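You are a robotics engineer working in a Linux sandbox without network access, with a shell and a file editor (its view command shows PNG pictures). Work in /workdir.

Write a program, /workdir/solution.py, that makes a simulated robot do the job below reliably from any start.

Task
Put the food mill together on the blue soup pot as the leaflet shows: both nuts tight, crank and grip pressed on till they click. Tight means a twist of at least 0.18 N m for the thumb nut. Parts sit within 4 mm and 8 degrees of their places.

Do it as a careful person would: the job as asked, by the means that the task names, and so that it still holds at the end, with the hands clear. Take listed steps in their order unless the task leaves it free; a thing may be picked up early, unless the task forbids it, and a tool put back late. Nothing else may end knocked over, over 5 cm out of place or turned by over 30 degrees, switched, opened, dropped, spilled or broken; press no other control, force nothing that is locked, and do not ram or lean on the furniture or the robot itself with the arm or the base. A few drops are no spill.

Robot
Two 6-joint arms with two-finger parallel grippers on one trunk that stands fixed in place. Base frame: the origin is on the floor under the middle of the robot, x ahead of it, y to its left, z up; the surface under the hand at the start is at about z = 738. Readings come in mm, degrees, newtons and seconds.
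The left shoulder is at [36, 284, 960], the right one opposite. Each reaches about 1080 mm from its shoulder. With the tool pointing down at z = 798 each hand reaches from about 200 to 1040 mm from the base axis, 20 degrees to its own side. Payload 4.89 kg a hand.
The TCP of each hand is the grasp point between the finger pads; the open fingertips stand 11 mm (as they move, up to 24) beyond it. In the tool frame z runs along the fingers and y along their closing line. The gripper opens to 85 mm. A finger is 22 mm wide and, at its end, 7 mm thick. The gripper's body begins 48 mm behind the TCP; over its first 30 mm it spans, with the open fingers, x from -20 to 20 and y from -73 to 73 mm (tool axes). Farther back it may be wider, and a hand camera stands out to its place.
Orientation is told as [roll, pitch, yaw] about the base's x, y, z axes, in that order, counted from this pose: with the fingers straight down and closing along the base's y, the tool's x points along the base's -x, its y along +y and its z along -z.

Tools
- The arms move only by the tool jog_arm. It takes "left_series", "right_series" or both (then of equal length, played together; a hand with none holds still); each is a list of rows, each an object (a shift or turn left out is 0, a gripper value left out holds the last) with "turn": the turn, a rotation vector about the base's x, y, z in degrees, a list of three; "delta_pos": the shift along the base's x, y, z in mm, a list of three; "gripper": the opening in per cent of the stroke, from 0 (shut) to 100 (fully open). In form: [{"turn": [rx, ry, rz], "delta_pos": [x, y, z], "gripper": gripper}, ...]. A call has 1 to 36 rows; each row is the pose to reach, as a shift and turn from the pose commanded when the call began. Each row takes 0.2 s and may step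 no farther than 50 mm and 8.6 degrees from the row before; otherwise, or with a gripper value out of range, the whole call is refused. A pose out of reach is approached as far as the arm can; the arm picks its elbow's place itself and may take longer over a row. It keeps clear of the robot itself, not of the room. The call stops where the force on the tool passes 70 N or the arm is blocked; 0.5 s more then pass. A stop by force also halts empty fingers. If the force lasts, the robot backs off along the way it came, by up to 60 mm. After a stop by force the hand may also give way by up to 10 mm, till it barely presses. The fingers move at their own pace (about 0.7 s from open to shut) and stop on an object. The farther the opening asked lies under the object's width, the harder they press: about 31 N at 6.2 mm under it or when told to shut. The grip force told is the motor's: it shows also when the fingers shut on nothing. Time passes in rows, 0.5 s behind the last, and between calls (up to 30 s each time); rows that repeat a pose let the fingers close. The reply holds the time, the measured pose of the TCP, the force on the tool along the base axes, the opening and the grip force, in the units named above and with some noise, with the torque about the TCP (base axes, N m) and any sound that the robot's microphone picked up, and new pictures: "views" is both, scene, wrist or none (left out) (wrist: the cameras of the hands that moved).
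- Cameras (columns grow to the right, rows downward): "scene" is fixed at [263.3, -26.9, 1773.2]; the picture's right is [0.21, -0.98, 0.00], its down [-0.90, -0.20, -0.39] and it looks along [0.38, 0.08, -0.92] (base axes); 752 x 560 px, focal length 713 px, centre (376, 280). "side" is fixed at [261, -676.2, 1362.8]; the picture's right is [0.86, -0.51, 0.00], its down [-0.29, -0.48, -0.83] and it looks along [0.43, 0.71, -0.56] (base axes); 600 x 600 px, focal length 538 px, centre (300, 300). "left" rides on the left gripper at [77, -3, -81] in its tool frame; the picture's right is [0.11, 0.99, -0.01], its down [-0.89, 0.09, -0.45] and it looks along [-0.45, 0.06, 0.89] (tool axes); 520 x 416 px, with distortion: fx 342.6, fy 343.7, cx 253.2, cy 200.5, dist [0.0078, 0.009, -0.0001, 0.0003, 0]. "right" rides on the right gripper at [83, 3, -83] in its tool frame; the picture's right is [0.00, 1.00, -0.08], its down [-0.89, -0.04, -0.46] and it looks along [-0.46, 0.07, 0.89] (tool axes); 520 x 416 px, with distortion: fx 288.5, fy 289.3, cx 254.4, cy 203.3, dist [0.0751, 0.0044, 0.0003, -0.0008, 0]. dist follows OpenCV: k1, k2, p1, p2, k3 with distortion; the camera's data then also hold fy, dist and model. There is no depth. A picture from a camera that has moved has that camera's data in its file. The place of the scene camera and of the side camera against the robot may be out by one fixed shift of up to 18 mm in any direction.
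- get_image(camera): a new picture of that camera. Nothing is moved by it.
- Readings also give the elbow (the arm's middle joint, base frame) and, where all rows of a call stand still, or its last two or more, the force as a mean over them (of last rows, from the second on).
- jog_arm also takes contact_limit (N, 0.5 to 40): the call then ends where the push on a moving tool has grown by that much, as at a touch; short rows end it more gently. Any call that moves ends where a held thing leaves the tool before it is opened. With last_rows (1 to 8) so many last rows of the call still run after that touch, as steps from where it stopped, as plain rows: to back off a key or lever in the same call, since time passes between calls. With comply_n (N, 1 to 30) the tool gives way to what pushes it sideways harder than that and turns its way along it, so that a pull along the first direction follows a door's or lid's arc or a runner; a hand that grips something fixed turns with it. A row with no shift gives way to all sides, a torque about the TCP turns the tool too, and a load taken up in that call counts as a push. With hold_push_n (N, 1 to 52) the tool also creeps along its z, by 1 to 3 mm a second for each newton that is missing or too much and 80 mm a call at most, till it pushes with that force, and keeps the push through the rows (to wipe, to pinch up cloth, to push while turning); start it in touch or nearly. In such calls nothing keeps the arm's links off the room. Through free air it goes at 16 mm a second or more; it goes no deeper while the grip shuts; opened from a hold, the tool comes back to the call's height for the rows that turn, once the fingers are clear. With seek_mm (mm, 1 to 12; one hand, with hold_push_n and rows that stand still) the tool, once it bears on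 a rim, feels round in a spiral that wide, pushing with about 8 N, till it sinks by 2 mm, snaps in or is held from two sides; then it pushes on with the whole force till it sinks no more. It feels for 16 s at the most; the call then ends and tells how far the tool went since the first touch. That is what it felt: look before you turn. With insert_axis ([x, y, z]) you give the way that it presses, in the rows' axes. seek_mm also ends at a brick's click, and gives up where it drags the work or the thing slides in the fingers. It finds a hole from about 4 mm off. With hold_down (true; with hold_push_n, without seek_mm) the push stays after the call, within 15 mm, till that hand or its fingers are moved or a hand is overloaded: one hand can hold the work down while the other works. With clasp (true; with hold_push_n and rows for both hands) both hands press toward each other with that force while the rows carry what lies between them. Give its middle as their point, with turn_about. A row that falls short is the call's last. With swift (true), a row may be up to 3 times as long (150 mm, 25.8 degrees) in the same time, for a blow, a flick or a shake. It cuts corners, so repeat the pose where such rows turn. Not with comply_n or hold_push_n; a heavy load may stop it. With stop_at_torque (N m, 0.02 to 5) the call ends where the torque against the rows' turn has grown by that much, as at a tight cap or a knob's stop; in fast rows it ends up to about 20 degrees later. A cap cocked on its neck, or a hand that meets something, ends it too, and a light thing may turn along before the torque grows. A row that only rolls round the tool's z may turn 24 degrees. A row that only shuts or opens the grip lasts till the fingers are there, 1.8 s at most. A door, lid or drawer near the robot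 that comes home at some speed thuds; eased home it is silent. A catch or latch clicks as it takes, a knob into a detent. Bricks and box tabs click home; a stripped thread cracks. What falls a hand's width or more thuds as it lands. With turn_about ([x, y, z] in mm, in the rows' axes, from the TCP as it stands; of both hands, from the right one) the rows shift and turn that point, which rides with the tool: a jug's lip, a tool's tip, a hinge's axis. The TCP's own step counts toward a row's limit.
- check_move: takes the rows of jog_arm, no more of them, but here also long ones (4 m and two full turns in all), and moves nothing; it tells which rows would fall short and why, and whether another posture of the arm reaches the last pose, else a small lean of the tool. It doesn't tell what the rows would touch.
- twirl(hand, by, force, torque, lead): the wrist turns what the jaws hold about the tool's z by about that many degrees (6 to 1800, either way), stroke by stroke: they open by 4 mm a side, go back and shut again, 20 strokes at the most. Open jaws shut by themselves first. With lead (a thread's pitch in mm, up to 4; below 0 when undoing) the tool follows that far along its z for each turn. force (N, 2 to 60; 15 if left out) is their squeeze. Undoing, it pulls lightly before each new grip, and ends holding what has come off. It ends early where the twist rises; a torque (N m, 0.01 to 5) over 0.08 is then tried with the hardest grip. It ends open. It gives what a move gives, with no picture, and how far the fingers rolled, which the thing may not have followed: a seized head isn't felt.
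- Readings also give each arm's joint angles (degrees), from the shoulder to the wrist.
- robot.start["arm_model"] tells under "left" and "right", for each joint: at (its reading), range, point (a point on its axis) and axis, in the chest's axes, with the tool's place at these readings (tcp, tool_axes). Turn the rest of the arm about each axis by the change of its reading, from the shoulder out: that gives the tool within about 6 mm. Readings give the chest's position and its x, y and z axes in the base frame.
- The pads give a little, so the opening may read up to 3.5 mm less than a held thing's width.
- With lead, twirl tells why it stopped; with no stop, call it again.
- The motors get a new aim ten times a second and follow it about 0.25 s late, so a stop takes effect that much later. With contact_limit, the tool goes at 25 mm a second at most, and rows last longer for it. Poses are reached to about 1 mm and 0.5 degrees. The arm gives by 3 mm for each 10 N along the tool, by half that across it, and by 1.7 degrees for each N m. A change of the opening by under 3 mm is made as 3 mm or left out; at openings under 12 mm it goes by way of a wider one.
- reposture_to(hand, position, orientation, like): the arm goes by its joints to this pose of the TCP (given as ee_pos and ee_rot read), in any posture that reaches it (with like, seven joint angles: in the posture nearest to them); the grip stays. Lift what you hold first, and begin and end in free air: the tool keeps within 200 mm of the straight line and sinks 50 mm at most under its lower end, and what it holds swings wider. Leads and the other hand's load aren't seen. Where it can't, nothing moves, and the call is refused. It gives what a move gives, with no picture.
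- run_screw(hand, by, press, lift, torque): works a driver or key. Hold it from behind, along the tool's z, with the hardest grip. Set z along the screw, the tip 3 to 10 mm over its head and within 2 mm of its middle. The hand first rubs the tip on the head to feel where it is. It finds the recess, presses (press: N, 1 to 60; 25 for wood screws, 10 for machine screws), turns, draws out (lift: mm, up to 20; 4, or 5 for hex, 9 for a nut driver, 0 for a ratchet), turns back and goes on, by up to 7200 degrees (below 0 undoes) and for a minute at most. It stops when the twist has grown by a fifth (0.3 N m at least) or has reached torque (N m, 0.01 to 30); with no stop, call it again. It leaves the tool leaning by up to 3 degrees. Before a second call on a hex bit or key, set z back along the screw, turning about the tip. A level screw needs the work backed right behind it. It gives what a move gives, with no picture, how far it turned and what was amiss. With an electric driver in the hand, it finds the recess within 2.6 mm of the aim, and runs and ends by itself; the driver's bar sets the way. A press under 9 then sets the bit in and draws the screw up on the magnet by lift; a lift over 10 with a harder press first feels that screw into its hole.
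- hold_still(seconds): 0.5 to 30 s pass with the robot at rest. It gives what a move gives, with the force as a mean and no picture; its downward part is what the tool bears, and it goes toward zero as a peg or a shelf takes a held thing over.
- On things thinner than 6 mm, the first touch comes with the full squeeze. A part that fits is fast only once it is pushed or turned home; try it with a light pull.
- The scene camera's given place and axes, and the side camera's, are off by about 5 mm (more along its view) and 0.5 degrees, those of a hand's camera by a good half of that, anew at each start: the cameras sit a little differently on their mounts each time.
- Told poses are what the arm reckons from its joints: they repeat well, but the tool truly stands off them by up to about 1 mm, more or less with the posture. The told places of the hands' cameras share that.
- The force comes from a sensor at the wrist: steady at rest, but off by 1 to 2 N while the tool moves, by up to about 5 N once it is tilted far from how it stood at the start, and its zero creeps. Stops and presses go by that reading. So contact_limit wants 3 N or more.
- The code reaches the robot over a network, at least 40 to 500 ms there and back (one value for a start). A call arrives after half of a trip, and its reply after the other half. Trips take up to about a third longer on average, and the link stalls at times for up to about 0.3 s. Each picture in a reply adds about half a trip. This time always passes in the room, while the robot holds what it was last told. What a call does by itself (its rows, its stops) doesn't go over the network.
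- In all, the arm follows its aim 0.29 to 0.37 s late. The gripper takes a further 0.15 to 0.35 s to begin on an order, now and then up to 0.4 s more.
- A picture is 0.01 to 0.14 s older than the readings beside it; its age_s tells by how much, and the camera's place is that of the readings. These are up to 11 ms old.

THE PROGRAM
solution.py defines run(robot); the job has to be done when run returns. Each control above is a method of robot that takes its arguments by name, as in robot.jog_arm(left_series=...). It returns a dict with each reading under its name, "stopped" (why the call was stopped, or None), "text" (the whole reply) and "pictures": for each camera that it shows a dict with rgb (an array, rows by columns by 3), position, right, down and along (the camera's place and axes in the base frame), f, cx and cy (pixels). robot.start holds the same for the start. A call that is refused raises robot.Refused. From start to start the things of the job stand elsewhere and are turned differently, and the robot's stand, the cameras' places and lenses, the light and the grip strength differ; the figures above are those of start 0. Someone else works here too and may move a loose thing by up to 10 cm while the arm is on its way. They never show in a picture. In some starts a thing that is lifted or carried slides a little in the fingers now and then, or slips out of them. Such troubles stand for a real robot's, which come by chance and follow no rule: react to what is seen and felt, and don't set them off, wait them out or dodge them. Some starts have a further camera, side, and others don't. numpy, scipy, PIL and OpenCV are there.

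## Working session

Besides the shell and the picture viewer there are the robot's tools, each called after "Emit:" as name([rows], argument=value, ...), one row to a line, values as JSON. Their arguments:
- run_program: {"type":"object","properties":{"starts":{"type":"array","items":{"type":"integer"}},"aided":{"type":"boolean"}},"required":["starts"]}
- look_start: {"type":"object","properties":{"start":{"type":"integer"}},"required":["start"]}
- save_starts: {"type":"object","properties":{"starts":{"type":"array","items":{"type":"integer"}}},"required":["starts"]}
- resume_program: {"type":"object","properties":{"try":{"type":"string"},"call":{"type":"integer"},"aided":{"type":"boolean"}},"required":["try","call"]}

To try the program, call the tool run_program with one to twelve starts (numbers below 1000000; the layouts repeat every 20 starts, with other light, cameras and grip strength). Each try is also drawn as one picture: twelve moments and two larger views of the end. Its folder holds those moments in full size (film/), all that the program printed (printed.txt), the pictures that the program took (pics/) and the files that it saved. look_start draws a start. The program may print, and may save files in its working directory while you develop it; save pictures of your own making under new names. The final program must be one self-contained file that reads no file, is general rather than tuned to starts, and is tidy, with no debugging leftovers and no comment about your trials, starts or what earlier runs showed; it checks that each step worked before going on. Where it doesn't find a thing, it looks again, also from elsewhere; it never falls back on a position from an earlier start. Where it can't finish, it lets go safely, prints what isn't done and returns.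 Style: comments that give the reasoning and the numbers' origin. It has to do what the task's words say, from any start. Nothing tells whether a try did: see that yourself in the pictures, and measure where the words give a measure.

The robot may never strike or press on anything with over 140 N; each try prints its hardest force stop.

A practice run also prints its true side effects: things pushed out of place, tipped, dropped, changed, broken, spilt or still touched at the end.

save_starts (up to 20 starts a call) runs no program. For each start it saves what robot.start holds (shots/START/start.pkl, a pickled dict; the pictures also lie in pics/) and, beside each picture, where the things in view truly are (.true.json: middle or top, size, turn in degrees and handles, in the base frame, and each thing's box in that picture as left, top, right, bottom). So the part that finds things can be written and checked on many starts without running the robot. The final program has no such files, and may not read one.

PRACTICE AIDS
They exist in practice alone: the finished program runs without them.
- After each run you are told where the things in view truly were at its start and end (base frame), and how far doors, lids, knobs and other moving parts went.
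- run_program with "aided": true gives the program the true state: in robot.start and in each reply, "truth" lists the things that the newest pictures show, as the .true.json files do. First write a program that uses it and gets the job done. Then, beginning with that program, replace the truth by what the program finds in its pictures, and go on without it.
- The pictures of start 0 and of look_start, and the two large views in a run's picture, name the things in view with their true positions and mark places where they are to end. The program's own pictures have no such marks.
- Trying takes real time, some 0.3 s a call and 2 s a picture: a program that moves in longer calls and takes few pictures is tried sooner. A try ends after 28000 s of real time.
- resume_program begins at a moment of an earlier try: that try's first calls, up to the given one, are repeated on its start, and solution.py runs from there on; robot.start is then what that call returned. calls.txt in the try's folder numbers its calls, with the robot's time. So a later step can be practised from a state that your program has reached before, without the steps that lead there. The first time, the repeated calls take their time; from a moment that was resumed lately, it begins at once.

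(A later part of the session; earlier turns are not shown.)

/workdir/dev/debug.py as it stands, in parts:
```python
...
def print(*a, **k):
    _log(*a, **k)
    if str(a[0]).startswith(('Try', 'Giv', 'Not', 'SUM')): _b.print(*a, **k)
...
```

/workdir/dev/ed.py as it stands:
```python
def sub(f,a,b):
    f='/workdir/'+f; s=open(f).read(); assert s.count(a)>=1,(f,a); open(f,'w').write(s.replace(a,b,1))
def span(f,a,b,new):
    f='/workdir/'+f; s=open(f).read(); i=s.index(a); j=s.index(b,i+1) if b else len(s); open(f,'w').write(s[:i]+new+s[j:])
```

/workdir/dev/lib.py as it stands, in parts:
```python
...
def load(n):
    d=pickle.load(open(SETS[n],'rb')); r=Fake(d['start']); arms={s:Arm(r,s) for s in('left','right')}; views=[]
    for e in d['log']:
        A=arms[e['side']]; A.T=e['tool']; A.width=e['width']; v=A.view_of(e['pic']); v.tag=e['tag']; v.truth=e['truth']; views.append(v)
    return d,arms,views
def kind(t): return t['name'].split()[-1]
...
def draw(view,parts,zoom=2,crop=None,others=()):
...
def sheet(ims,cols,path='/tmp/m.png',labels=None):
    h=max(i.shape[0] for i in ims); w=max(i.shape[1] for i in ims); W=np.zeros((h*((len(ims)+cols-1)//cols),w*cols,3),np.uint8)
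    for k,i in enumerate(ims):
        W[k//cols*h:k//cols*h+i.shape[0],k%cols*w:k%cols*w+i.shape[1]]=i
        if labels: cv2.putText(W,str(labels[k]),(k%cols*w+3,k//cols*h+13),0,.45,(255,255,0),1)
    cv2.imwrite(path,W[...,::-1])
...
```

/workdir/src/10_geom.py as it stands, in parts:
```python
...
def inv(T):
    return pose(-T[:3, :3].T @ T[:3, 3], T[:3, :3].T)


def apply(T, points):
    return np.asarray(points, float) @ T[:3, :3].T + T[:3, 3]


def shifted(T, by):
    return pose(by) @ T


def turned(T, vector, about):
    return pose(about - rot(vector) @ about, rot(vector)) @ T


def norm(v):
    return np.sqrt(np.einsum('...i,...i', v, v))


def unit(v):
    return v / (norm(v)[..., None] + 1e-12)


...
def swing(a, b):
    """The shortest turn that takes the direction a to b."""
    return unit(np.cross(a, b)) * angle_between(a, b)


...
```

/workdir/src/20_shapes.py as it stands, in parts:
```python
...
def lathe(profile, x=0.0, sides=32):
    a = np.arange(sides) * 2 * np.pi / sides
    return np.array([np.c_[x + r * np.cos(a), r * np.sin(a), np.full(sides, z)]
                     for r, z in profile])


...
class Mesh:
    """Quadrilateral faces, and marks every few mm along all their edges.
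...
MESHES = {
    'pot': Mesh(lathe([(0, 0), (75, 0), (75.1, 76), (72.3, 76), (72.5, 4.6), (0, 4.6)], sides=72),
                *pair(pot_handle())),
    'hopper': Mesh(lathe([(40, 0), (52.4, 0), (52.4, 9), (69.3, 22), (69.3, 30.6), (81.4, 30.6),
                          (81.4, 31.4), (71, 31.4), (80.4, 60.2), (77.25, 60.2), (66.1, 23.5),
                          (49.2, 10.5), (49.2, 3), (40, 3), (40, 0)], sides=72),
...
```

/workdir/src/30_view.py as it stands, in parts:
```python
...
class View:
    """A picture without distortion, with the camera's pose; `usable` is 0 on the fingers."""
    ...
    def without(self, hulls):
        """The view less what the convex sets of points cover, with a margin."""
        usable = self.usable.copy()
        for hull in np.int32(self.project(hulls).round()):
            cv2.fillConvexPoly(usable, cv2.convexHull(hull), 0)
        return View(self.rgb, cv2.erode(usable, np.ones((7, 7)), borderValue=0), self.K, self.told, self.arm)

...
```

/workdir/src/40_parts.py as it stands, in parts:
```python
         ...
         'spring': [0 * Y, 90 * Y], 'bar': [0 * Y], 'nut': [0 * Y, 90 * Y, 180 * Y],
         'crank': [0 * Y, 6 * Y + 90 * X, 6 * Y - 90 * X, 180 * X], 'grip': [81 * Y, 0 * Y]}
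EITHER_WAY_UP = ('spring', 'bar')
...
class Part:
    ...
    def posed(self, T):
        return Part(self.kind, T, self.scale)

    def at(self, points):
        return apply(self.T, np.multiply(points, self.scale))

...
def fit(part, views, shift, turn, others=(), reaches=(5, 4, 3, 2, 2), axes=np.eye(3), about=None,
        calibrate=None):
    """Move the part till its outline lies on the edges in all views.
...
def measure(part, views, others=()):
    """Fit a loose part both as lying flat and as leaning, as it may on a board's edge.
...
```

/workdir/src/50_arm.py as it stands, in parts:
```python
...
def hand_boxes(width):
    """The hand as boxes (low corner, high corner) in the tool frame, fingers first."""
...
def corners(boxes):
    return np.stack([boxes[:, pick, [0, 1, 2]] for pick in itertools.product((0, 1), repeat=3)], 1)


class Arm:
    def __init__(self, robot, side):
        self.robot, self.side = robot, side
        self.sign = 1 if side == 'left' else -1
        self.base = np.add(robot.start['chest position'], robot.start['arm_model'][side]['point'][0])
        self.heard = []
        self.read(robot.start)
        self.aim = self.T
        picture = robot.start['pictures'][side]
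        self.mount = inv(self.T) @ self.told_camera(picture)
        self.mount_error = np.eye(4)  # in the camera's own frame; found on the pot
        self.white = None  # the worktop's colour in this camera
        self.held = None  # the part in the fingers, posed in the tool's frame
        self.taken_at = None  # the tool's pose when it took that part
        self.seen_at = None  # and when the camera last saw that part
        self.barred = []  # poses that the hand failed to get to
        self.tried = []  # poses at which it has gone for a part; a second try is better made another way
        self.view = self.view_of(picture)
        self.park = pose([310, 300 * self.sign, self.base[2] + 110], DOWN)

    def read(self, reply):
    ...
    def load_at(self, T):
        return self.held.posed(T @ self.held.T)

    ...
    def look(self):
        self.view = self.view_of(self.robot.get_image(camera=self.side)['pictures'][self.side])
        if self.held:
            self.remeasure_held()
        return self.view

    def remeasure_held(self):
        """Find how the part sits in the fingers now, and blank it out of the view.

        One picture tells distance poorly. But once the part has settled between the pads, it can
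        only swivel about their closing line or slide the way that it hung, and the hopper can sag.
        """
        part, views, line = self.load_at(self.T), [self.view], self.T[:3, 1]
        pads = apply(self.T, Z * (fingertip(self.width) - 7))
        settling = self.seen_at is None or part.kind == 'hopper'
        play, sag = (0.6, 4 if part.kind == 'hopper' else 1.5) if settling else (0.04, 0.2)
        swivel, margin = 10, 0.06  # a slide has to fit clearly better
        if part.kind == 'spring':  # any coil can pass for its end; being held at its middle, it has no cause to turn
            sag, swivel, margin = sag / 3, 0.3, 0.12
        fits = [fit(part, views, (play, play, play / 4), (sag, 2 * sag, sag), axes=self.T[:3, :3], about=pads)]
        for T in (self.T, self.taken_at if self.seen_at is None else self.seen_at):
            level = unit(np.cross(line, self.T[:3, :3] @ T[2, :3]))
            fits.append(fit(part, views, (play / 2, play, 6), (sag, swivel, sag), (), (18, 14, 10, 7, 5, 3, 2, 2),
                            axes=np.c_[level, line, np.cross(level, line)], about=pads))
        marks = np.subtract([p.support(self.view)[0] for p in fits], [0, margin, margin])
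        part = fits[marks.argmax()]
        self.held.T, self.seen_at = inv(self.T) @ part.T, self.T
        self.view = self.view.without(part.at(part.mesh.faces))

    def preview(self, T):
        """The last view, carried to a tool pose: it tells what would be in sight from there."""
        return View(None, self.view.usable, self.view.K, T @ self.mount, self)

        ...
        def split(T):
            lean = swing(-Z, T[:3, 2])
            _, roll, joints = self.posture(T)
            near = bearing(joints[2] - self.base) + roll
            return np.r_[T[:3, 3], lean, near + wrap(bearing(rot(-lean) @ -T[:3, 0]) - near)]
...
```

```bash
cd /workdir && for s in 121 122 128 130 131 139 120 123; do echo "== $s"; awk '/^PLACE.*grip/{c=1} /^CONFIRM/{c=0} c' runs/022_start$s/log.txt | grep -E "inspect|held|plan|follow|seek|limit': 4" | sed -e "s/'insert_axis': \[0, 0, -1\]//" -e "s/jog_arm//" -e "s/{'hold_push_n': 6, //" | cut -c1-210; done
```

```text
== 121
    inspect grip[796.7 243.4 764.9] y-163.9 t75.0 0.70
    plan left cost 28 lean 50
    follow #466 grip True d [-0.4  0.1  0. ] [ 0.  0. -0.] 0.67/1.00
    held #470 grip shift [1.  0.1 0.1] turn [0.1 0.5 0.2] sup 0.88/0.62
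    held #472 grip shift [ 0. -0.  0.] turn [ 0.   0.1 -0. ] sup 0.58/0.64
    held #474 grip shift [ 0. -0.  0.] turn [ 0.   0.1 -0. ] sup 0.74/0.62
    follow #474 crank True d [0.3 0.5 0. ] [ 0.  0. -0.] 0.81/1.00 0.79/1.00
    held #478 grip shift [-0.  0. -0.] turn [ 0.  -0.1  0. ] sup 0.61/0.64
    follow #478 crank True d [0. 0. 0.] [0. 0. 0.] 0.76/0.36
      #480  {'contact_limit': 4} -> stopped in row 5 (left hand): the force on the tool changed by as much  pos [858.7, 68.3, 940.2] F [0.0, -1.6, 0.1] w 28.1 {'stopped in row 5 (left hand)': "the force on the 
      #481  'seek_mm': 3, } -> stopped in row 4 (left hand): it sank and bears again, or is held from  pos [855.8, 66.8, 929.5] F [-0.1, -1.4, -0.5] w 28.1 {'the left tool went since the first touch': [-2.9, -1
    held #484 grip shift [ 0. -0.  0.] turn [ 0.   0.1 -0. ] sup 0.60/0.64
    held #486 grip shift [ 0. -0.  0.] turn [ 0.  0. -0.] sup 0.73/0.60
    follow #486 crank True d [-1.1  0.5  0. ] [0.  0.  0.6] 0.80/1.00 0.77/1.00
    held #490 grip shift [-0.4 -0.  -0.7] turn [ 0.  -5.1  0. ] sup 0.67/0.64
    follow #490 crank True d [0. 0. 0.] [0. 0. 0.] 0.74/0.31
      #492  {'contact_limit': 4} -> stopped in row 15 (left hand): the force on the tool changed by as muc  pos [857.3, 70.1, 924.0] F [0.1, -1.5, 0.9] w 28.1 {'stopped in row 15 (left hand)': "the force on the
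== 122
    inspect grip[743.  287.5 767.4] y-26.4 t74.8 0.76
    plan left cost 34 lean 50
    follow #431 grip True d [-0.2 -0.4  0. ] [ 0. -0.  0.] 0.83/1.00
    held #435 grip shift [-1.  -0.1 -0.1] turn [ 0.5  0.3 -0.5] sup 0.84/0.82
    held #437 grip shift [ 0. -0. -0.] turn [ 0.   0.1 -0. ] sup 0.77/0.82
    held #439 grip shift [ 0.   0.  -0.7] turn [-0.   3.1  0. ] sup 0.80/0.81
    follow #439 crank True d [ 0.3 -0.7  0. ] [ 0.   0.  -1.2] 0.72/0.98 0.62/1.00
    held #443 grip shift [0. 0. 0.] turn [-0.  -0.1  0. ] sup 0.76/0.81
    follow #443 crank True d [-0.  -0.4  0. ] [0. 0. 0.] 0.69/0.97
      #445  {'contact_limit': 4} -> stopped in row 7 (left hand): the force on the tool changed by as much  pos [620.4, 90.8, 943.0] F [4.4, 0.0, 0.2] w 28.8 {'stopped in row 7 (left hand)': "the force on the t
      #446  'seek_mm': 3, } ->   pos [619.0, 89.6, 929.0] F [3.6, -0.1, 6.6] w 28.8 {'the left tool went since the first touch': [-1.1, -1.1, -3.7]}
== 128
    inspect grip[637.7 220.4 751.6] y-83.9 t81.0 0.76
    plan left cost 28 lean 40
    follow #411 grip True d [1.5 0.5 0. ] [-0.  0.  0.] 0.87/1.00
    held #415 grip shift [ 0.1  0.2 -0. ] turn [0.1 0.4 0.1] sup 0.85/0.59
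    held #417 grip shift [ 2.1 -0.  -1. ] turn [-0.   6.5 -0. ] sup 0.92/0.59
    held #419 grip shift [-0. -0.  0.] turn [-0.   0.1 -0. ] sup 0.93/0.59
    follow #419 crank True d [0.2 0.2 0. ] [0.  0.  0.4] 0.72/1.00 0.89/0.95
    held #423 grip shift [ 0.8 -0.  -1.8] turn [-0.  -4.3 -0. ] sup 0.97/0.58
    follow #423 crank True d [0. 0. 0.] [0. 0. 0.] 0.85/0.18
      #425  {'contact_limit': 4} -> stopped in row 5 (left hand): the force on the tool changed by as much  pos [711.4, -122.3, 914.4] F [-3.0, -2.0, 3.8] w 26.0 {'stopped in row 5 (left hand)': "the force on t
      #426  'seek_mm': 3, } ->   pos [709.4, -124.0, 900.8] F [-1.9, -1.6, 9.5] w 26.0 {'the left tool went since the first touch': [-1.7, -0.8, -0.4]}
== 130
    follow #431 grip False d [0. 0. 0.] [0. 0. 0.] 0.04/1.00
    inspect grip[715.  173.3 766.6] y2.1 t80.9 0.77
    plan left cost 46 lean 60
    follow #440 grip True d [-0.5  0.2  0. ] [ 0.  -0.   0.1] 0.76/1.00
    held #444 grip shift [-0.8 -0.1  0.3] turn [ 0.6 -2.3 -1. ] sup 0.83/0.81
    held #446 grip shift [-1.  -0.   0.5] turn [ 0.1 -6.3 -0. ] sup 0.75/0.82
    held #448 grip shift [ 0. -0. -0.] turn [ 0.   0.1 -0. ] sup 0.75/0.82
    follow #448 crank True d [0.8 0.8 0. ] [0.  0.  0.1] 0.77/1.00 0.77/0.95
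    held #452 grip shift [-0.2  0.  -0.3] turn [-0.   1.1  0. ] sup 0.81/0.82
    follow #452 crank True d [ 0.4 -0.3  0. ] [0. 0. 0.] 0.75/1.00
      #454  {'contact_limit': 4} -> stopped in row 6 (left hand): the force on the tool changed by as much  pos [718.8, -74.3, 928.7] F [0.9, 0.7, 0.3] w 26.5 {'stopped in row 6 (left hand)': "the force on the 
      #455  'seek_mm': 3, } -> stopped in row 4 (left hand): it sank and bears again, or is held from  pos [721.2, -74.5, 917.4] F [0.9, 1.0, 0.4] w 26.5 {'the left tool went since the first touch': [2.2, 0.1, 
== 131
    inspect grip[679.4 490.  747.4] y-120.0 t81.0 0.75
    plan left cost 29 lean 50
    follow #452 grip True d [-0. -0.  0.] [-0. -0. -0.] 0.80/1.00
    held #456 grip shift [ 1.  -0.8  0.4] turn [-0.2  5.8 -0.9] sup 0.94/0.67
    held #458 grip shift [ 0. -0.  0.] turn [ 0.  0. -0.] sup 0.86/0.67
    held #460 grip shift [ 0. -0.  0.] turn [ 0.   0.1 -0. ] sup 0.88/0.66
    follow #460 crank True d [0.5 0.3 0. ] [0.  0.  0.6] 0.82/1.00 0.82/1.00
    held #464 grip shift [ 1.5 -0.  -1.3] turn [ 0.   0.8 -0. ] sup 0.84/0.64
    follow #464 crank True d [0. 0. 0.] [0. 0. 0.] 0.00/0.00
      #466  {'contact_limit': 4} -> stopped in row 4 (left hand): the force on the tool changed by as much  pos [732.8, 109.4, 935.7] F [0.4, 3.0, -0.6] w 28.0 {'stopped in row 4 (left hand)': "the force on the
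      #467  'seek_mm': 3, } -> stopped in row 4 (left hand): it sank and bears again, or is held from  pos [730.5, 111.3, 920.4] F [-0.2, 1.9, 1.6] w 28.0 {'the left tool went since the first touch': [-2.0, 1.6
== 139
    inspect grip[606.4 325.8 754.9] y19.5 t81.0 0.77
    plan left cost 42 lean 70
    follow #429 grip True d [-0.5 -0.7  0. ] [-0.  0.  0.] 0.82/1.00
    held #433 grip shift [-0.1 -0.  -0.6] turn [-0.  -3.7 -0.1] sup 0.80/0.69
    held #435 grip shift [ 0. -0.  0.] turn [0.  0.  0.1] sup 0.86/0.70
    held #437 grip shift [ 1.  -0.  -0.3] turn [0.  0.1 0.1] sup 0.84/0.70
    follow #437 crank True d [ 0.5 -0.7  0. ] [0.  0.  0.6] 0.85/1.00 0.88/0.82
    held #441 grip shift [-0.7  0.   0.1] turn [-0.  -0.5 -0. ] sup 0.84/0.69
    follow #441 crank True d [0. 0. 0.] [0. 0. 0.] 0.55/0.21
      #443  {'contact_limit': 4} -> stopped in row 6 (left hand): the force on the tool changed by as much  pos [705.7, 50.9, 911.7] F [0.2, -0.4, 1.5] w 26.3 {'stopped in row 6 (left hand)': "the force on the 
      #444  'seek_mm': 3, } -> stopped in row 4 (left hand): it sank and bears again, or is held from  pos [704.8, 51.1, 898.5] F [1.2, -0.6, 5.4] w 26.3 {'the left tool went since the first touch': [-0.4, 0.0,
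== 120
    inspect grip[644.6 425.5 758. ] y-68.0 t81.6 0.80
    plan left cost 25 lean 20
    follow #417 grip True d [0.3 0.  0. ] [-0. -0.  0.] 0.84/1.00
    held #421 grip shift [ 0.1 -0.  -0. ] turn [-0.1  0.1  0. ] sup 0.83/0.77
    held #423 grip shift [0. 0. 0.] turn [-0. -0.  0.] sup 0.78/0.77
    held #425 grip shift [ 0.  0. -0.] turn [-0.  0.  0.] sup 0.76/0.79
    follow #425 crank True d [0.6 0.1 0. ] [0.  0.  1.4] 0.73/0.98 0.67/1.00
    held #429 grip shift [ 0.  0. -0.] turn [-0.   0.1  0. ] sup 0.77/0.77
    follow #429 crank True d [-0.2  0.6  0. ] [0. 0. 0.] 0.79/0.95
      #431  {'contact_limit': 4} -> stopped in row 14 (left hand): the force on the tool changed by as muc  pos [699.8, 23.2, 908.5] F [0.1, -0.7, 1.2] w 25.6 {'stopped in row 14 (left hand)': "the force on the
== 123
    inspect grip[615.9 253.2 762.3] y-83.7 t80.2 0.73
    plan left cost 31 lean 40
    follow #443 grip True d [ 0.1 -0.6  0. ] [-0. -0.  0.] 0.70/1.00
    held #447 grip shift [-0.2  0.1  0.3] turn [-0.1 -3.4  0. ] sup 0.87/0.80
    held #449 grip shift [-0.  0. -0.] turn [-0.  0.  0.] sup 0.75/0.80
    held #451 grip shift [-0. -0.  0.] turn [ 0.1 -0.  -0.1] sup 0.71/0.80
    follow #451 crank True d [0.8 0.5 0. ] [0.  0.  0.8] 0.72/1.00 0.74/1.00
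    held #455 grip shift [-0.  0. -0.] turn [-0.  0.  0.] sup 0.77/0.80
    follow #455 crank True d [ 0.3 -0.7  0. ] [0. 0. 0.] 0.75/1.00
      #457  {'contact_limit': 4} -> stopped in row 14 (left hand): the force on the tool changed by as muc  pos [800.3, 78.5, 913.7] F [1.0, 0.9, 1.8] w 25.9 {'stopped in row 14 (left hand)': "the force on the 
```

```bash
cd /workdir && cat src/20_shapes.py; cat dev/lib.py | head -60
```

```text
# --------------------------------------------------------------------------
# Shapes. A solid is a stack of closed rings of points. The sizes were
# measured in close pictures and hold for a kit whose bar is 212 mm long; the
# kit at hand is larger or smaller by one common factor, read off the pot.
# Each part's frame has its origin on the mill's axis, in the part's foot.
# --------------------------------------------------------------------------

def lathe(profile, x=0.0, sides=32):
    a = np.arange(sides) * 2 * np.pi / sides
    return np.array([np.c_[x + r * np.cos(a), r * np.sin(a), np.full(sides, z)]
                     for r, z in profile])


def peg(radius, low, high, chamfer, x=0.0):
    return lathe([(radius, low), (radius, high - chamfer), (radius - chamfer, high), (0, high)],
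                 x, sides=20)


def capped(rings):
    first, last = (np.broadcast_to(r.mean(0), r.shape) for r in (rings[0], rings[-1]))
    return np.array([first, *rings, last])


def block(x0, x1, y0, y1, z0, z1):
    return capped([np.array([(x0, y0, z), (x1, y0, z), (x1, y1, z), (x0, y1, z)], float)
                   for z in (z0, z1)])


def pair(solid):
    return [solid, solid * [-1, -1, 1]]


def pot_handle():
    half = [(79, -22.2)] + [(89.4 + 11.6 * np.sin(a), -10.6 - 11.6 * np.cos(a))
                            for a in np.linspace(0, np.pi / 2, 5)]
    path = np.array([(x, y, 56.6) for x, y in half] + [(x, -y, 56.6) for x, y in half[::-1]])
    across = unit(np.cross(Z, np.gradient(path, axis=0)))
    a = np.arange(16)[:, None] * np.pi / 8
    return path[:, None] + 3.3 * (across[:, None] * np.cos(a) + Z * np.sin(a))


def paddle_blade():
    section = np.array([(12, 0, 0), (12, 0, 0.04), (44.6, 0, 0.04), (44.6, 0, 0)])
    return capped([section @ rot(Z * 140 * k).T + Z * 17.5 * k for k in np.linspace(0, 1, 21)])


class Mesh:
    """Quadrilateral faces, and marks every few mm along all their edges.

    The rings of a `coiled` mesh show as stripes where they are seen within some 50 degrees of square.
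    """

    def __init__(self, *solids, coiled=False):
        points, faces, edges = [], [], []
        for rings in solids:
            n, m = rings.shape[:2]
            v = np.arange(n * m).reshape(n, m) + sum(map(len, points))
            f = np.arange((n - 1) * m).reshape(n - 1, m) + sum(map(len, faces))
            w = np.roll(v, -1, 1)
            points.append(rings.reshape(-1, 3))
            faces.append(np.stack([v[:-1], w[:-1], w[1:], v[1:]], -1).reshape(-1, 4))
            edges.append(np.stack([v[1:-1], w[1:-1], f[:-1], f[1:]], -1).reshape(-1, 4))
            edges.append(np.stack([v[:-1], v[1:], f, np.roll(f, 1, 1)], -1).reshape(-1, 4))
        points, edges = np.concatenate(points), np.concatenate(edges)
        self.faces = quads = points[np.concatenate(faces)]
        spanned = np.cross(quads[:, 2] - quads[:, 0], quads[:, 3] - quads[:, 1])
        self.normals, self.areas, self.middles = unit(spanned), norm(spanned), quads.mean(1)
        self.centre = (points.min(0) + points.max(0)) / 2
        self.radius = norm(points - self.centre).max()

        spans = points[edges[:, 1]] - points[edges[:, 0]]
        counts = np.where(norm(spans) > 0.05, np.ceil(norm(spans) / 3), 0).astype(int)
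        which = np.repeat(np.arange(len(edges)), counts)
        shares = np.concatenate([(np.arange(c) + 0.5) / c for c in counts if c])
        self.marks = points[edges[which, 0]] + shares[:, None] * spans[which]
        self.tangents = unit(spans[which])
        self.lengths = norm(spans[which]) / counts[which]
        self.flanks = edges[which, 2:]
        sharp = self.normals[self.flanks].prod(1).sum(1) < np.cos(np.radians(28))
        rings = abs(np.cross(self.tangents, self.normals[self.flanks[:, 0]])[:, 2]) > 0.9
        self.shown_from = np.select([sharp, rings & coiled], [0, 0.62], np.inf)
        self.cloud = self.marks[np.unique((self.marks / 3).round(), axis=0, return_index=True)[1]]
        self.sketches = {}

    def facing(self, eye):
        return (unit(eye - self.middles) * self.normals).sum(1)

    def hides(self, eye, points):
        """Which points lie more than 1 mm behind a face, seen from the eye."""
        front = self.facing(eye) > 0
        quads, normals = np.float32(self.faces[front] - eye), np.float32(self.normals[front])
        rays = np.float32(points - eye - unit(points - eye))
        hidden = rays @ normals.T < (quads.mean(1) * normals).sum(1)
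        for k in range(4):
            hidden &= rays @ np.cross(quads[:, k - 1], quads[:, k]).T <= 0
        return hidden.any(1)

    def outline(self, eye):
        """The marks that show as edges: silhouettes and sharp creases."""
        a, b = self.facing(eye)[self.flanks].T
        index = np.flatnonzero(((a > 0) != (b > 0)) | (a > self.shown_from))
        return index[~self.hides(eye, self.marks[index])]

    def skin(self, eye, count=24):
        """Points spread evenly over what the eye sees of the surface."""
        shown = self.areas * np.maximum(self.facing(eye), 0)
        quads = self.faces[spread(shown, count)]
        s, t = (0.15 + 0.7 * (np.arange(count)[:, None] * k % 1) for k in (0.618, 0.414))
        return ((1 - t) * ((1 - s) * quads[:, 0] + s * quads[:, 1])
                + t * (s * quads[:, 2] + (1 - s) * quads[:, 3]))

    def sketch(self, eye):
        """A few outline marks, their tangents and skin points; shared by eyes within some 5 degrees."""
        cell = 1.3 ** round(np.log(0.14 * norm(eye - self.centre)) / np.log(1.3))
        key = tuple(((eye - self.centre) / cell).round() * cell + self.centre)
        if key not in self.sketches:
            eye = np.array(key)
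            index = self.outline(eye)
            seen = self.lengths[index] * norm(np.cross(self.tangents[index], unit(eye - self.centre)))
            index = index[spread(seen, 8 * int(5 + self.radius / 10))]
            self.sketches[key] = self.marks[index], self.tangents[index], self.skin(eye)
        return self.sketches[key]


def spread(weights, count):
    """Indices drawn at even steps through the weights."""
    total = np.cumsum(weights)
    return np.searchsorted(total, (np.arange(count) + 0.5) / count * total[-1])


STUD_X, CRANK_PIN_X = 92.2, 56.0

MESHES = {
    'pot': Mesh(lathe([(0, 0), (75, 0), (75.1, 76), (72.3, 76), (72.5, 4.6), (0, 4.6)], sides=72),
                *pair(pot_handle())),
    'hopper': Mesh(lathe([(40, 0), (52.4, 0), (52.4, 9), (69.3, 22), (69.3, 30.6), (81.4, 30.6),
                          (81.4, 31.4), (71, 31.4), (80.4, 60.2), (77.25, 60.2), (66.1, 23.5),
                          (49.2, 10.5), (49.2, 3), (40, 3), (40, 0)], sides=72),
                   *pair(block(80, 105.1, -13, 13, 57, 60.1)),
                   *pair(peg(2.8, 60.1, 78.4, 1, STUD_X)),
                   block(-11, 11, -144.5, -91.5, 46, 55),
                   block(-8.9, 8.9, -91.5, -77, 48.5, 52)),
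    'disc': Mesh(lathe([(0, 0), (48, 0), (48, 2.7), (0, 2.7)], sides=60), peg(7, 2.7, 20.6, 1.5)),
    'paddle': Mesh(lathe([(7.3, 18), (7.3, 0), (14, 0), (14, 25.3), (0, 25.3)]), peg(5, 25.3, 86.2, 1.5),
                   *pair(paddle_blade())),
    'spring': Mesh(lathe([(6.8, 0), *[(8.7, z) for z in np.linspace(0, 27, 7)], (6.8, 27), (6.8, 0)]), coiled=True),
    'bar': Mesh(block(-106.1, 106.1, -13, 13, 0, 10),
                *[lathe([(r + 0.5, 10), (r, 10), (r, 9.96)], x, sides=20)
                  for x, r in ((-STUD_X, 3.8), (0, 5.9), (STUD_X, 3.8))]),
    'nut': Mesh(lathe([(3.1, 0), (8, 0), (8, 4), (13.1, 4), (13.1, 15), (3.1, 15), (3.1, 0)])),
    'crank': Mesh(lathe([(5.2, 12), (5.2, 0), (12, 0), (12, 17.3), (10, 19.6), (0, 19.6)]),
                  block(8, 65.8, -7.8, 7.8, 1.7, 8.8), peg(4, 8.8, 25.5, 1, CRANK_PIN_X)),
    'grip': Mesh(lathe([(4.4, 10), (4.4, 1.5), (5.5, 0), (10.8, 0), (10.8, 17.9), (10.6, 18),
                        (10.9, 18.1), (13.8, 24.5), (13.8, 33.5), (13.3, 35.3), (11.4, 37.1),
                        (8.2, 38.9), (4, 40), (0, 40.2)])),
}
import glob,pickle,sys,time,os
for _f in sorted(glob.glob('/workdir/src/*.py')): exec(compile(open(_f).read(),_f,'exec'))
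np.set_printoptions(precision=2,suppress=True,linewidth=180)
CEN=dict(pot=(0,0,38),hopper=(0,-31,39),disc=(0,0,10.5),paddle=(0,0,43),spring=(0,0,13.5),bar=(0,0,5),nut=(0,0,7.5),crank=(27,0,12.5),grip=(0,0,20))
SETS={int(p.split('start')[1].split('/')[0]):p for p in sorted(glob.glob('/workdir/runs/009_*/log.pkl')+glob.glob('/workdir/runs/010_*/log.pkl'))}
class Fake:
    def __init__(s,start): s.start=start
def load(n):
    d=pickle.load(open(SETS[n],'rb')); r=Fake(d['start']); arms={s:Arm(r,s) for s in('left','right')}; views=[]
    for e in d['log']:
        A=arms[e['side']]; A.T=e['tool']; A.width=e['width']; v=A.view_of(e['pic']); v.tag=e['tag']; v.truth=e['truth']; views.append(v)
    return d,arms,views
def kind(t): return t['name'].split()[-1]
def scale_of(truth): return [t for t in truth if kind(t)=='bar'][0]['size'][0]/212
def true_part(t,s):
    k=kind(t); R=rot(Z*t['yaw']); return Part(k,pose(np.array(t['centre'])-R@np.array(CEN[k])*s,R),s)
def draw(view,parts,zoom=2,crop=None,others=()):
    im=cv2.resize(view.rgb,None,fx=zoom,fy=zoom,interpolation=cv2.INTER_CUBIC)
    for p in parts:
        pts,tg,L,sh=p.edges(view,[o for o in list(parts)+list(others) if o is not p])
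        if not len(pts): continue
        w=view.match(pts,tg,2)[2]
        for u,k in zip(view.project(pts),w):
            x,y=np.int32(((u+.5)*zoom-.5).round()); im[max(y,0):y+1+(zoom>2),max(x,0):x+1+(zoom>2)]=(0,255,0) if k>0 else (255,0,255)
    if crop:
        c=(view.project(parts[0].centre)+.5)*zoom; im=cv2.getRectSubPix(im,(crop,crop),(float(round(c[0]))+.5,float(round(c[1]))+.5))
    return im[::-1,::-1]
def sheet(ims,cols,path='/tmp/m.png',labels=None):
    h=max(i.shape[0] for i in ims); w=max(i.shape[1] for i in ims); W=np.zeros((h*((len(ims)+cols-1)//cols),w*cols,3),np.uint8)
    for k,i in enumerate(ims):
        W[k//cols*h:k//cols*h+i.shape[0],k%cols*w:k%cols*w+i.shape[1]]=i
        if labels: cv2.putText(W,str(labels[k]),(k%cols*w+3,k//cols*h+13),0,.45,(255,255,0),1)
    cv2.imwrite(path,W[...,::-1])
def calibrated(n):
    d,arms,views=load(n); s=scale_of(d['truth']); t=[t for t in d['truth'] if kind(t)=='pot'][0]
    for A in arms.values():
        A.white=worktop_grey([v for v in views if v.arm is A and v.tag=='survey'])
        p=fit(true_part(t,s),[v for v in views if v.arm is A and v.tag=='calib'],10,(.1,.1,10),calibrate=A,reaches=(8,6,4,3,2,2))
    return d,arms,views,p
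```

```bash
cd /workdir && cat > dev/gripset.py <<'EOF'
"""collect grip views (inspect, last look, held) from aided runs -> /tmp/gripset.pkl"""
import sys,glob,pickle,re
out=[]
for f in sorted(glob.glob('/workdir/runs/02[12]_*/views.pkl')):
    L=open(f.replace('views.pkl','log.txt')).read()
    takes=[int(x) for x in re.findall(r'^TAKE #(\d+).* grip\[',L,re.M)]
    conf=[int(x) for x in re.findall(r'^CONFIRM #(\d+).* grip\[',L,re.M)]
    if not conf: continue
    d=pickle.load(open(f,'rb')); V=d['views']; t=takes[-1]
    insp=[v for v in V if v['call']<=t][-2:]; last=[v for v in V if v['call']>t][:1]; held=[v for v in V if last[0]['call']<v['call']<=conf[-1]]; cf=[v for v in V if v['call']>conf[-1]][:2]
    out.append(dict(run=f.split('/')[-2],insp=insp,last=last,held=held,conf=cf,state=d['states'][t],end=V[-1]['state']))
pickle.dump(out,open('/tmp/gripset.pkl','wb')); print(len(out))
EOF
python3 dev/gripset.py; cat > /tmp/g0.py <<'EOF'
exec(open('/workdir/dev/lib.py').read())
G=pickle.load(open('/tmp/gripset.pkl','rb'))
def mk(v):
    a=v['state']['arms'][v['side']=='right']; arm=type('A',(),dict(mount_error=a['mount_error'],white=a['white'],side=v['side']))
    im=cv2.imdecode(v['png'],-1); w=View(im[...,:3].copy(),im[...,3].copy(),v['K'],v['told'],arm); w.tool,w.truth,w.width,w.call=v['tool'],v['truth'],v['width'],v['call']
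    w.held=a['held'] and Part(a['held'][0],v['tool']@a['held'][1],a['held'][2]); return w
def grip_of(st): return [Part(*p) for p in st['built']+st['loose'] if p[0]=='grip'][0]
EOF
cat > /tmp/g1.py <<'EOF'
exec(open('/tmp/g0.py').read())
ims=[]
for g in [G[9],G[10],G[13]]:
    p=grip_of(g['state']); print(g['run'],[t for t in g['insp'][0]['truth'] if kind(t)=='grip'])
    for v in g['insp']: ims.append(draw(mk(v),[p],3,330))
    w=mk(g['held'][-1]); w.usable[:]=1; ims.append(draw(w,[w.held],2,330))
    ims.append(draw(mk(g['conf'][0]),[grip_of(g['end'])],3,330))
sheet(ims,4)
EOF
python3 /tmp/g1.py
```

```text
19
022_start121 [{'name': 'red crank grip', 'centre': [783.0, 229.0, 770.0], 'size': [28.0, 28.0, 40.0], 'yaw': -23.0, 'tilt': 81, 'foot_top_z': [749.0, 791.0]}]
022_start122 [{'name': 'red crank grip', 'centre': [762.0, 281.0, 772.0], 'size': [29.0, 29.0, 41.0], 'yaw': 164.0, 'tilt': 83, 'foot_top_z': [755.0, 789.0]}]
022_start128 [{'name': 'red crank grip', 'centre': [621.0, 211.0, 755.0], 'size': [27.0, 27.0, 38.0], 'yaw': 100.0, 'tilt': 81, 'foot_top_z': [735.0, 775.0]}]
```

View /tmp/m.png

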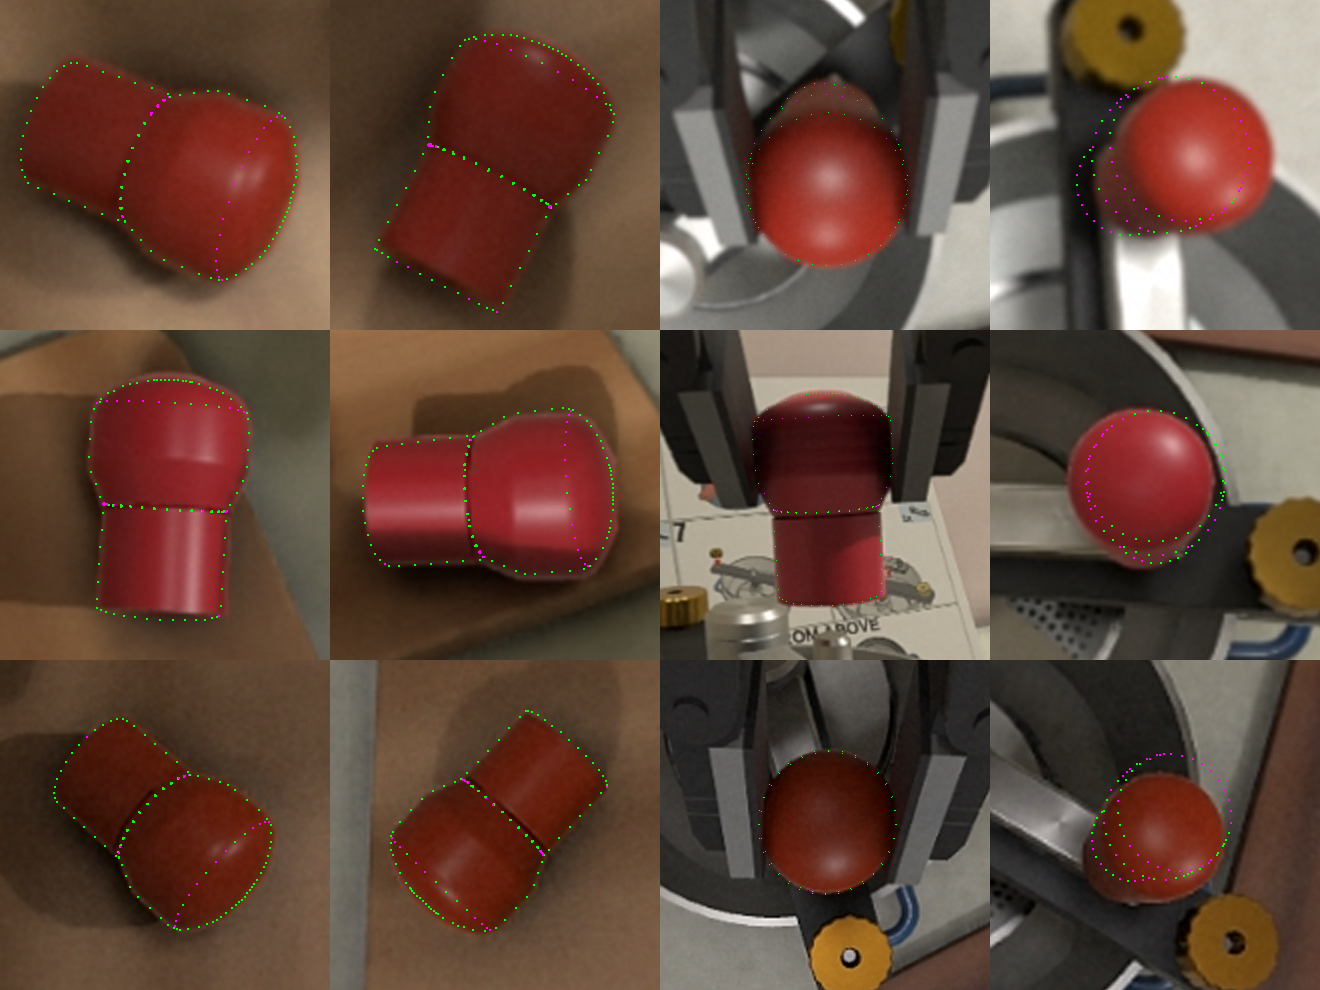

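```bash
cd /workdir && cat src/30_view.py | sed -n '60,132p'; cat > /tmp/g2.py <<'EOF'
exec(open('/tmp/g0.py').read())
dome=[(13.8, 24.5), (13.8, 33.3), (13.4, 34.9), (12.5, 36.2), (11.2, 37.4),(8.2, 38.9), (4, 40), (0, 40.2)]
foot=[(4.4, 10), (4.4, 1.5), (5.5, 0), (10.8, 0)]
var=dict(old=MESHES['grip'],
 nogroove=Mesh(lathe(foot+[(10.8,18)]+dome)),
 two=Mesh(lathe(foot+[(10.8,17.4),(10.1,18.4),(11.3,19)]+dome)),
 one=Mesh(lathe(foot+[(10.8,18),(11.5,19)]+dome)),
)
VV=[[mk(v) for v in g['insp']] for g in G]
print('true',*['%4d'%[t for t in g['insp'][0]['truth'] if kind(t)=='grip'][0]['tilt'] for g in G])
for name,m in var.items():
    MESHES['grip']=m; R=[]
    for g,V in zip(G,VV):
        p=grip_of(g['state']); t=[t for t in g['insp'][0]['truth'] if kind(t)=='grip'][0]
        mark,f=measure(p,V); free=fit(p,V,5,10,reaches=(5,4,3,2,2))
        R.append((f.tilt,free.tilt,mark,*(f.centre-t['centre']),free.tilt-t['tilt']))
    R=np.array(R); print(name); print('meas',*['%4.0f'%x for x in R[:,0]]); print('free',*['%4.0f'%x for x in R[:,1]],'rms %.1f'%np.sqrt((R[:,6]**2).mean())); print('mark',*['%4.2f'%x for x in R[:,2]], R[:,3:6].mean(0),R[:,3:6].std(0))
EOF
python3 /tmp/g2.py
```

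```text
        """Colour gradients; the root evens out grain and contrast between light and shade."""
        image = cv2.GaussianBlur(np.sqrt(np.float32(self.rgb) + 4), (0, 0), 0.7)
        return cv2.Sobel(image, -1, 1, 0) / 8, cv2.Sobel(image, -1, 0, 1) / 8

    @cached_property
    def grain(self):
        """Most of a picture is plain, so its lower gradients are the camera's noise."""
        size = np.hypot(*(norm(s) for s in self.slopes))[self.usable > 0]
        return max(np.percentile(size, 40), 0.035) if size.size else 1.0

    @cached_property
    def edge_distance(self):
        """For each direction, the distance in pixels to the nearest edge that runs that way."""
        gx, gy = self.slopes
        found = cv2.Canny(*(np.int16(g * 100 / self.grain) for g in (gx, gy)), 180, 330, L2gradient=True)
        found = (found > 0) & (self.usable > 0)
        normal = np.arctan2(2 * (gx * gy).sum(2), (gx * gx - gy * gy).sum(2)) / (2 * np.pi) * BINS
        maps = np.array([cv2.distanceTransform(np.uint8(~(found & (abs(wrap(normal - k, BINS)) < 1.1))),
                                               cv2.DIST_L2, 3) for k in range(BINS)])
        return np.minimum(maps, 50).astype(np.float16)

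    @cached_property
    def tints(self):
        """How well each pixel fits each colour, 0 to 1. Log ratios to the worktop's grey
        take out the camera's cast: red over blue is under 0.2 on steel and over 0.35 on wood."""
        r, g, b = np.log((cv2.blur(np.float32(self.rgb), (3, 3)) + 4) / self.arm.white).transpose(2, 0, 1)
        grey = ramp(r - b, 0.4, 0.22)
        busy = cv2.blur(np.hypot(*(norm(s) for s in self.slopes)), (5, 5)) / self.grain
        tints = {'grey': grey,
                 'black': grey * ramp(g, -0.3, -0.7),
                 'speckled': ramp(r - b, 0.45, 0.27) * ramp(busy, 1.8, 4),
                 'red': ramp(r - g, 0.48, 0.75),
                 'brass': ramp(g - b, 0.35, 0.6) * ramp(r - g, 0.7, 0.5)}
        return {name: tint.astype(np.float16) for name, tint in tints.items()}

    def across(self, points, tangents):
        """Where model edges fall in the picture, and their normals there."""
        u = self.project(points)
        return u, unit(self.project(points + 0.1 * tangents) - u) @ [[0, 1], [-1, 0]]

    def directions(self, points, tangents):
        normals = self.across(points, tangents)[1]
        return np.round(np.arctan2(normals[..., 1], normals[..., 0]) / np.pi * BINS).astype(int) % BINS

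    def match(self, points, tangents, reach, ripple=0.0):
        """Look up to `reach` pixels to each side of the model edges for a picture edge.

        Gives the pixels that each edge moves per mm of its point, the way to the
        edge found, and a weight that is 0 where there is none. An edge that
        has a `ripple` of so many mm is evened out over that length.
        """
        u, n = self.across(points, tangents)
        gains = np.stack([((self.project(points + 0.01 * a) - u) * n).sum(1) / 0.01 for a in (X, Y, Z)], 1)
        steps = np.arange(-reach - 0.5, reach + 0.6, 0.5)
        middles = [self.project(points + k / 5 * ripple * tangents) for k in range(-2, 3)] if ripple else [u]
        probes = [np.float32(middle[:, None] + steps[:, None] * n[:, None]) for middle in middles]
        gx, gy = (np.mean([cv2.remap(s, p, None, cv2.INTER_CUBIC) for p in probes], 0) for s in self.slopes)
        nx, ny = n[:, None, :1], n[:, None, 1:]
        size, askew = norm(gx * nx + gy * ny), norm(gx * ny - gy * nx)[:, 1:-1]
        before, here, after = size[:, :-2], size[:, 1:-1], size[:, 2:]
        peak = (here >= before) & (here > after) & (here > 2.2 * self.grain) & (askew < 0.6 * here)
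        merit = peak * np.sqrt(here) * np.exp(-1.5 * (steps[1:-1] / reach) ** 2)
        best = np.arange(len(u)), merit.argmax(1)
        summit = 0.25 * (before - after) / np.minimum(before - 2 * here + after, -1e-6)
        weights = peak[best] * np.minimum(here[best] / (8 * self.grain), 1)
        return gains, peak[best] * (steps[1:-1][best[1]] + summit[best]), weights


def worktop_grey(views):
    """The worktop's colour in one camera: it fills most of what is less warm than the wood."""
    pixels = np.concatenate([v.rgb[v.usable > 0][::20] for v in views]) + 4.0
    warmth = pixels[:, 0] / pixels[:, 2]
    return np.median(pixels[warmth <= np.median(warmth)], axis=0)
true   81   83   75   83   83   83   81   83   83   81   83   81   83   81   83   81   81   83   83
old
meas   78   81   72   81   81   81   78   81   81   74   75   81   81   81   81   81   81   81   81
free   78   77   71   80   81   82   78   81   82   74   75   80   81   78   83   79   79   80   82 rms 3.5
mark 0.76 0.73 0.80 0.71 0.79 0.79 0.78 0.76 0.79 0.71 0.77 0.72 0.80 0.76 0.76 0.77 0.75 0.80 0.77 [0.16 0.24 0.13] [0.46 0.65 0.7 ]
nogroove
meas   81   79   74   81   81   81   81   81   81   77   81   81   81   81   81   81   81   81   81
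free   80   83   74   83   84   84   80   81   81   77   80   82   85   81   84   80   81   83   84 rms 1.6
mark 0.87 0.83 0.92 0.91 0.91 0.91 0.90 0.82 0.91 0.85 0.88 0.87 0.90 0.91 0.88 0.90 0.89 0.90 0.88 [0.17 0.27 0.2 ] [0.45 0.58 0.66]
two
meas   75   78   69   81   81   81   76   81   81   76   77   81   81   76   81   81   78   77   81
free   75   78   69   78   78   82   76   78   79   76   77   78   78   76   80   80   78   77   80 rms 4.5
mark 0.79 0.79 0.84 0.78 0.80 0.81 0.77 0.76 0.84 0.72 0.81 0.72 0.80 0.83 0.78 0.74 0.75 0.82 0.76 [0.13 0.26 0.19] [0.5  0.67 0.6 ]
one
meas   81   77   73   81   81   81   81   81   81   75   81   81   81   81   81   81   81   81   81
free   78   78   72   82   82   84   79   81   81   76   77   81   83   80   83   80   79   81   82 rms 2.6
mark 0.83 0.82 0.90 0.85 0.88 0.88 0.85 0.83 0.89 0.81 0.85 0.83 0.88 0.88 0.86 0.87 0.85 0.89 0.86 [0.17 0.27 0.19] [0.47 0.61 0.64]
```

```bash
cd /workdir && cat > /tmp/e.py <<'EOF'
exec(open('/workdir/dev/ed.py').read())
span('src/20_shapes.py',"    'grip': Mesh(",None,"""    'grip': Mesh(lathe([(4.4, 10), (4.4, 1.5), (5.5, 0), (10.8, 0), (10.8, 18), (13.8, 24.5), (13.8, 33.3),
                        (13.4, 34.9), (12.5, 36.2), (11.2, 37.4), (8.2, 38.9), (4, 40), (0, 40.2)])),
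}
""")
sub('src/40_parts.py',"'grip': [81 * Y","'grip': [82 * Y")
EOF
python3 /tmp/e.py; cat > /tmp/g3.py <<'EOF'
exec(open('/tmp/g0.py').read())
import inspect as I,textwrap
src=open('/workdir/src/50_arm.py').read(); body=textwrap.dedent(src[src.index('    def remeasure_held'):src.index('    def preview')])
def variant(*subs):
    b=body
    for x,y in subs: assert x in b; b=b.replace(x,y)
    ns={}; exec(b,globals(),ns); return ns['remeasure_held']
VAR=dict(none=lambda a:None,now=variant(),stiff=variant(("== 'spring'","== 'grip'")),stiff06=variant(("== 'spring'","== 'grip'"),("0.3, 0.12","0.3, 0.06")),mid=variant(("== 'spring'","== 'grip'"),("sag / 3, 0.3, 0.12","sag / 2, 2, 0.06")))
res={k:[] for k in VAR}
for g in G:
    p=measure(grip_of(g['state']),[mk(v) for v in g['insp']])[1]
    p=fit(p,[mk(g['last'][0])],(1.5,1.5,.7),(0,0,.2),(),(7,5,3,2,2))
    H=[mk(v) for v in g['held']][:4]; a=g['held'][0]['state']['arms'][g['held'][0]['side']=='right']
    for w in H: w.usable[:]=w.rgb.sum(2)>0
    H2=[w.without(apply(w.tool,corners(hand_boxes(w.width)[:7]))) for w in H]
    t=[t for t in H[-1].truth if kind(t)=='grip']
    if not t: continue
    t=t[0]
    for name,f in VAR.items():
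        A=Arm.__new__(Arm); A.taken_at=a['taken_at']; A.seen_at=None
        T=inv(A.taken_at)@p.T; q=p.posed(T); z=T[:3,2]; q.T=turned(T,swing(z,unit(z*[1,0,1])),q.at([0,0,29])); q.T=shifted(q.T,-Y*q.T[1,3]); A.held=q
        for w,w2 in zip(H,H2): A.T,A.width,A.view=w.tool,w.width,w2; f(A)
        q=A.load_at(A.T); res[name].append((q.tilt,t.get('tilt',0),norm((q.centre-t['centre'])[:2]),(q.centre-t['centre'])[2]))
for k,R in res.items():
    R=np.array(R)
    if k=='none': print('true    ',*['%4.0f'%x for x in R[:,1]])
    print('%-8s'%k,*['%4.0f'%x for x in R[:,0]]); print('   xy   ',*['%4.1f'%x for x in R[:,2]],'%.2f'%R[:,2].mean()); print('   z    ',*['%4.1f'%x for x in R[:,3]])
EOF
python3 /tmp/g3.py
```

```text
true        4    3    1    3    1    2    4   13    1    7    5    4    4    7    3    8    7    0    2
none        4    2    1    4    0    1    4   12    0    2    4    5    3    8    2    9    7    1    3
   xy     0.8  0.1  0.3  1.4  0.7  0.3  1.3  0.3  0.2  1.2  0.7  1.4  0.7  0.5  0.9  0.7  0.4  0.5  0.5 0.68
   z      0.8 -0.9  0.2 -1.4  0.2 -0.5  0.2 -0.4  1.2 -0.5 -0.4  0.3  0.6 -1.1  0.7 -0.4 -0.7  0.1 -0.2
now         2    1    1    4    0    5    4   13    1    8    5    5    3    8    3    9    1    1    0
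   xy     0.8  0.5  0.7  0.5  0.6  0.4  1.8  0.2  0.1  1.2  0.4  1.6  0.3  0.3  1.1  0.9  1.0  1.2  0.9 0.75
   z     -0.0 -0.8  0.8 -2.2  0.4  0.8  0.6  1.4  1.1  0.3  0.2  0.3  0.3  1.7  0.3 -0.0  0.2  0.7  0.2
stiff       4    1    1    4    0    1    4   13    1    3    4    5    3    8    2    9    7    0    1
   xy     0.8  0.5  0.7  0.4  0.6  0.7  1.9  0.2  0.1  0.7  0.2  1.6  0.2  0.7  1.2  0.9  0.6  0.7  0.8 0.71
   z      0.6 -0.9  0.3 -2.3  0.4 -0.1  0.4 -0.1  1.1  0.1  0.2  0.3  0.3 -1.2  0.7 -0.1 -0.9 -0.1 -0.2
stiff06     4    1    1    4    0    1    4   13    1    2    4    5    3    8    2    9    7    0    1
   xy     0.8  0.5  0.6  0.4  0.6  0.6  1.9  0.2  0.1  0.4  0.2  1.6  0.2  1.0  1.2  0.3  0.6  1.1  0.8 0.70
   z      0.1 -0.8  0.9 -2.3  0.4  0.5  0.4  1.7  1.1  0.4  0.2  0.3  0.3 -1.1  0.7  0.3 -0.9  0.7  0.1
mid         4    1    1    4    0    3    4   13    1    7    4    5    3    9    3    9    6    0    0
   xy     0.8  0.5  0.6  0.4  0.6  0.5  1.8  0.2  0.1  1.2  0.3  1.6  0.2  0.7  1.2  0.9  0.5  1.1  0.9 0.75
   z      0.1 -0.8  0.9 -2.2  0.4  0.5  0.6  1.5  1.1  0.0  0.2  0.3  0.3  3.0  0.7  0.3 -0.6  0.7  0.2
```

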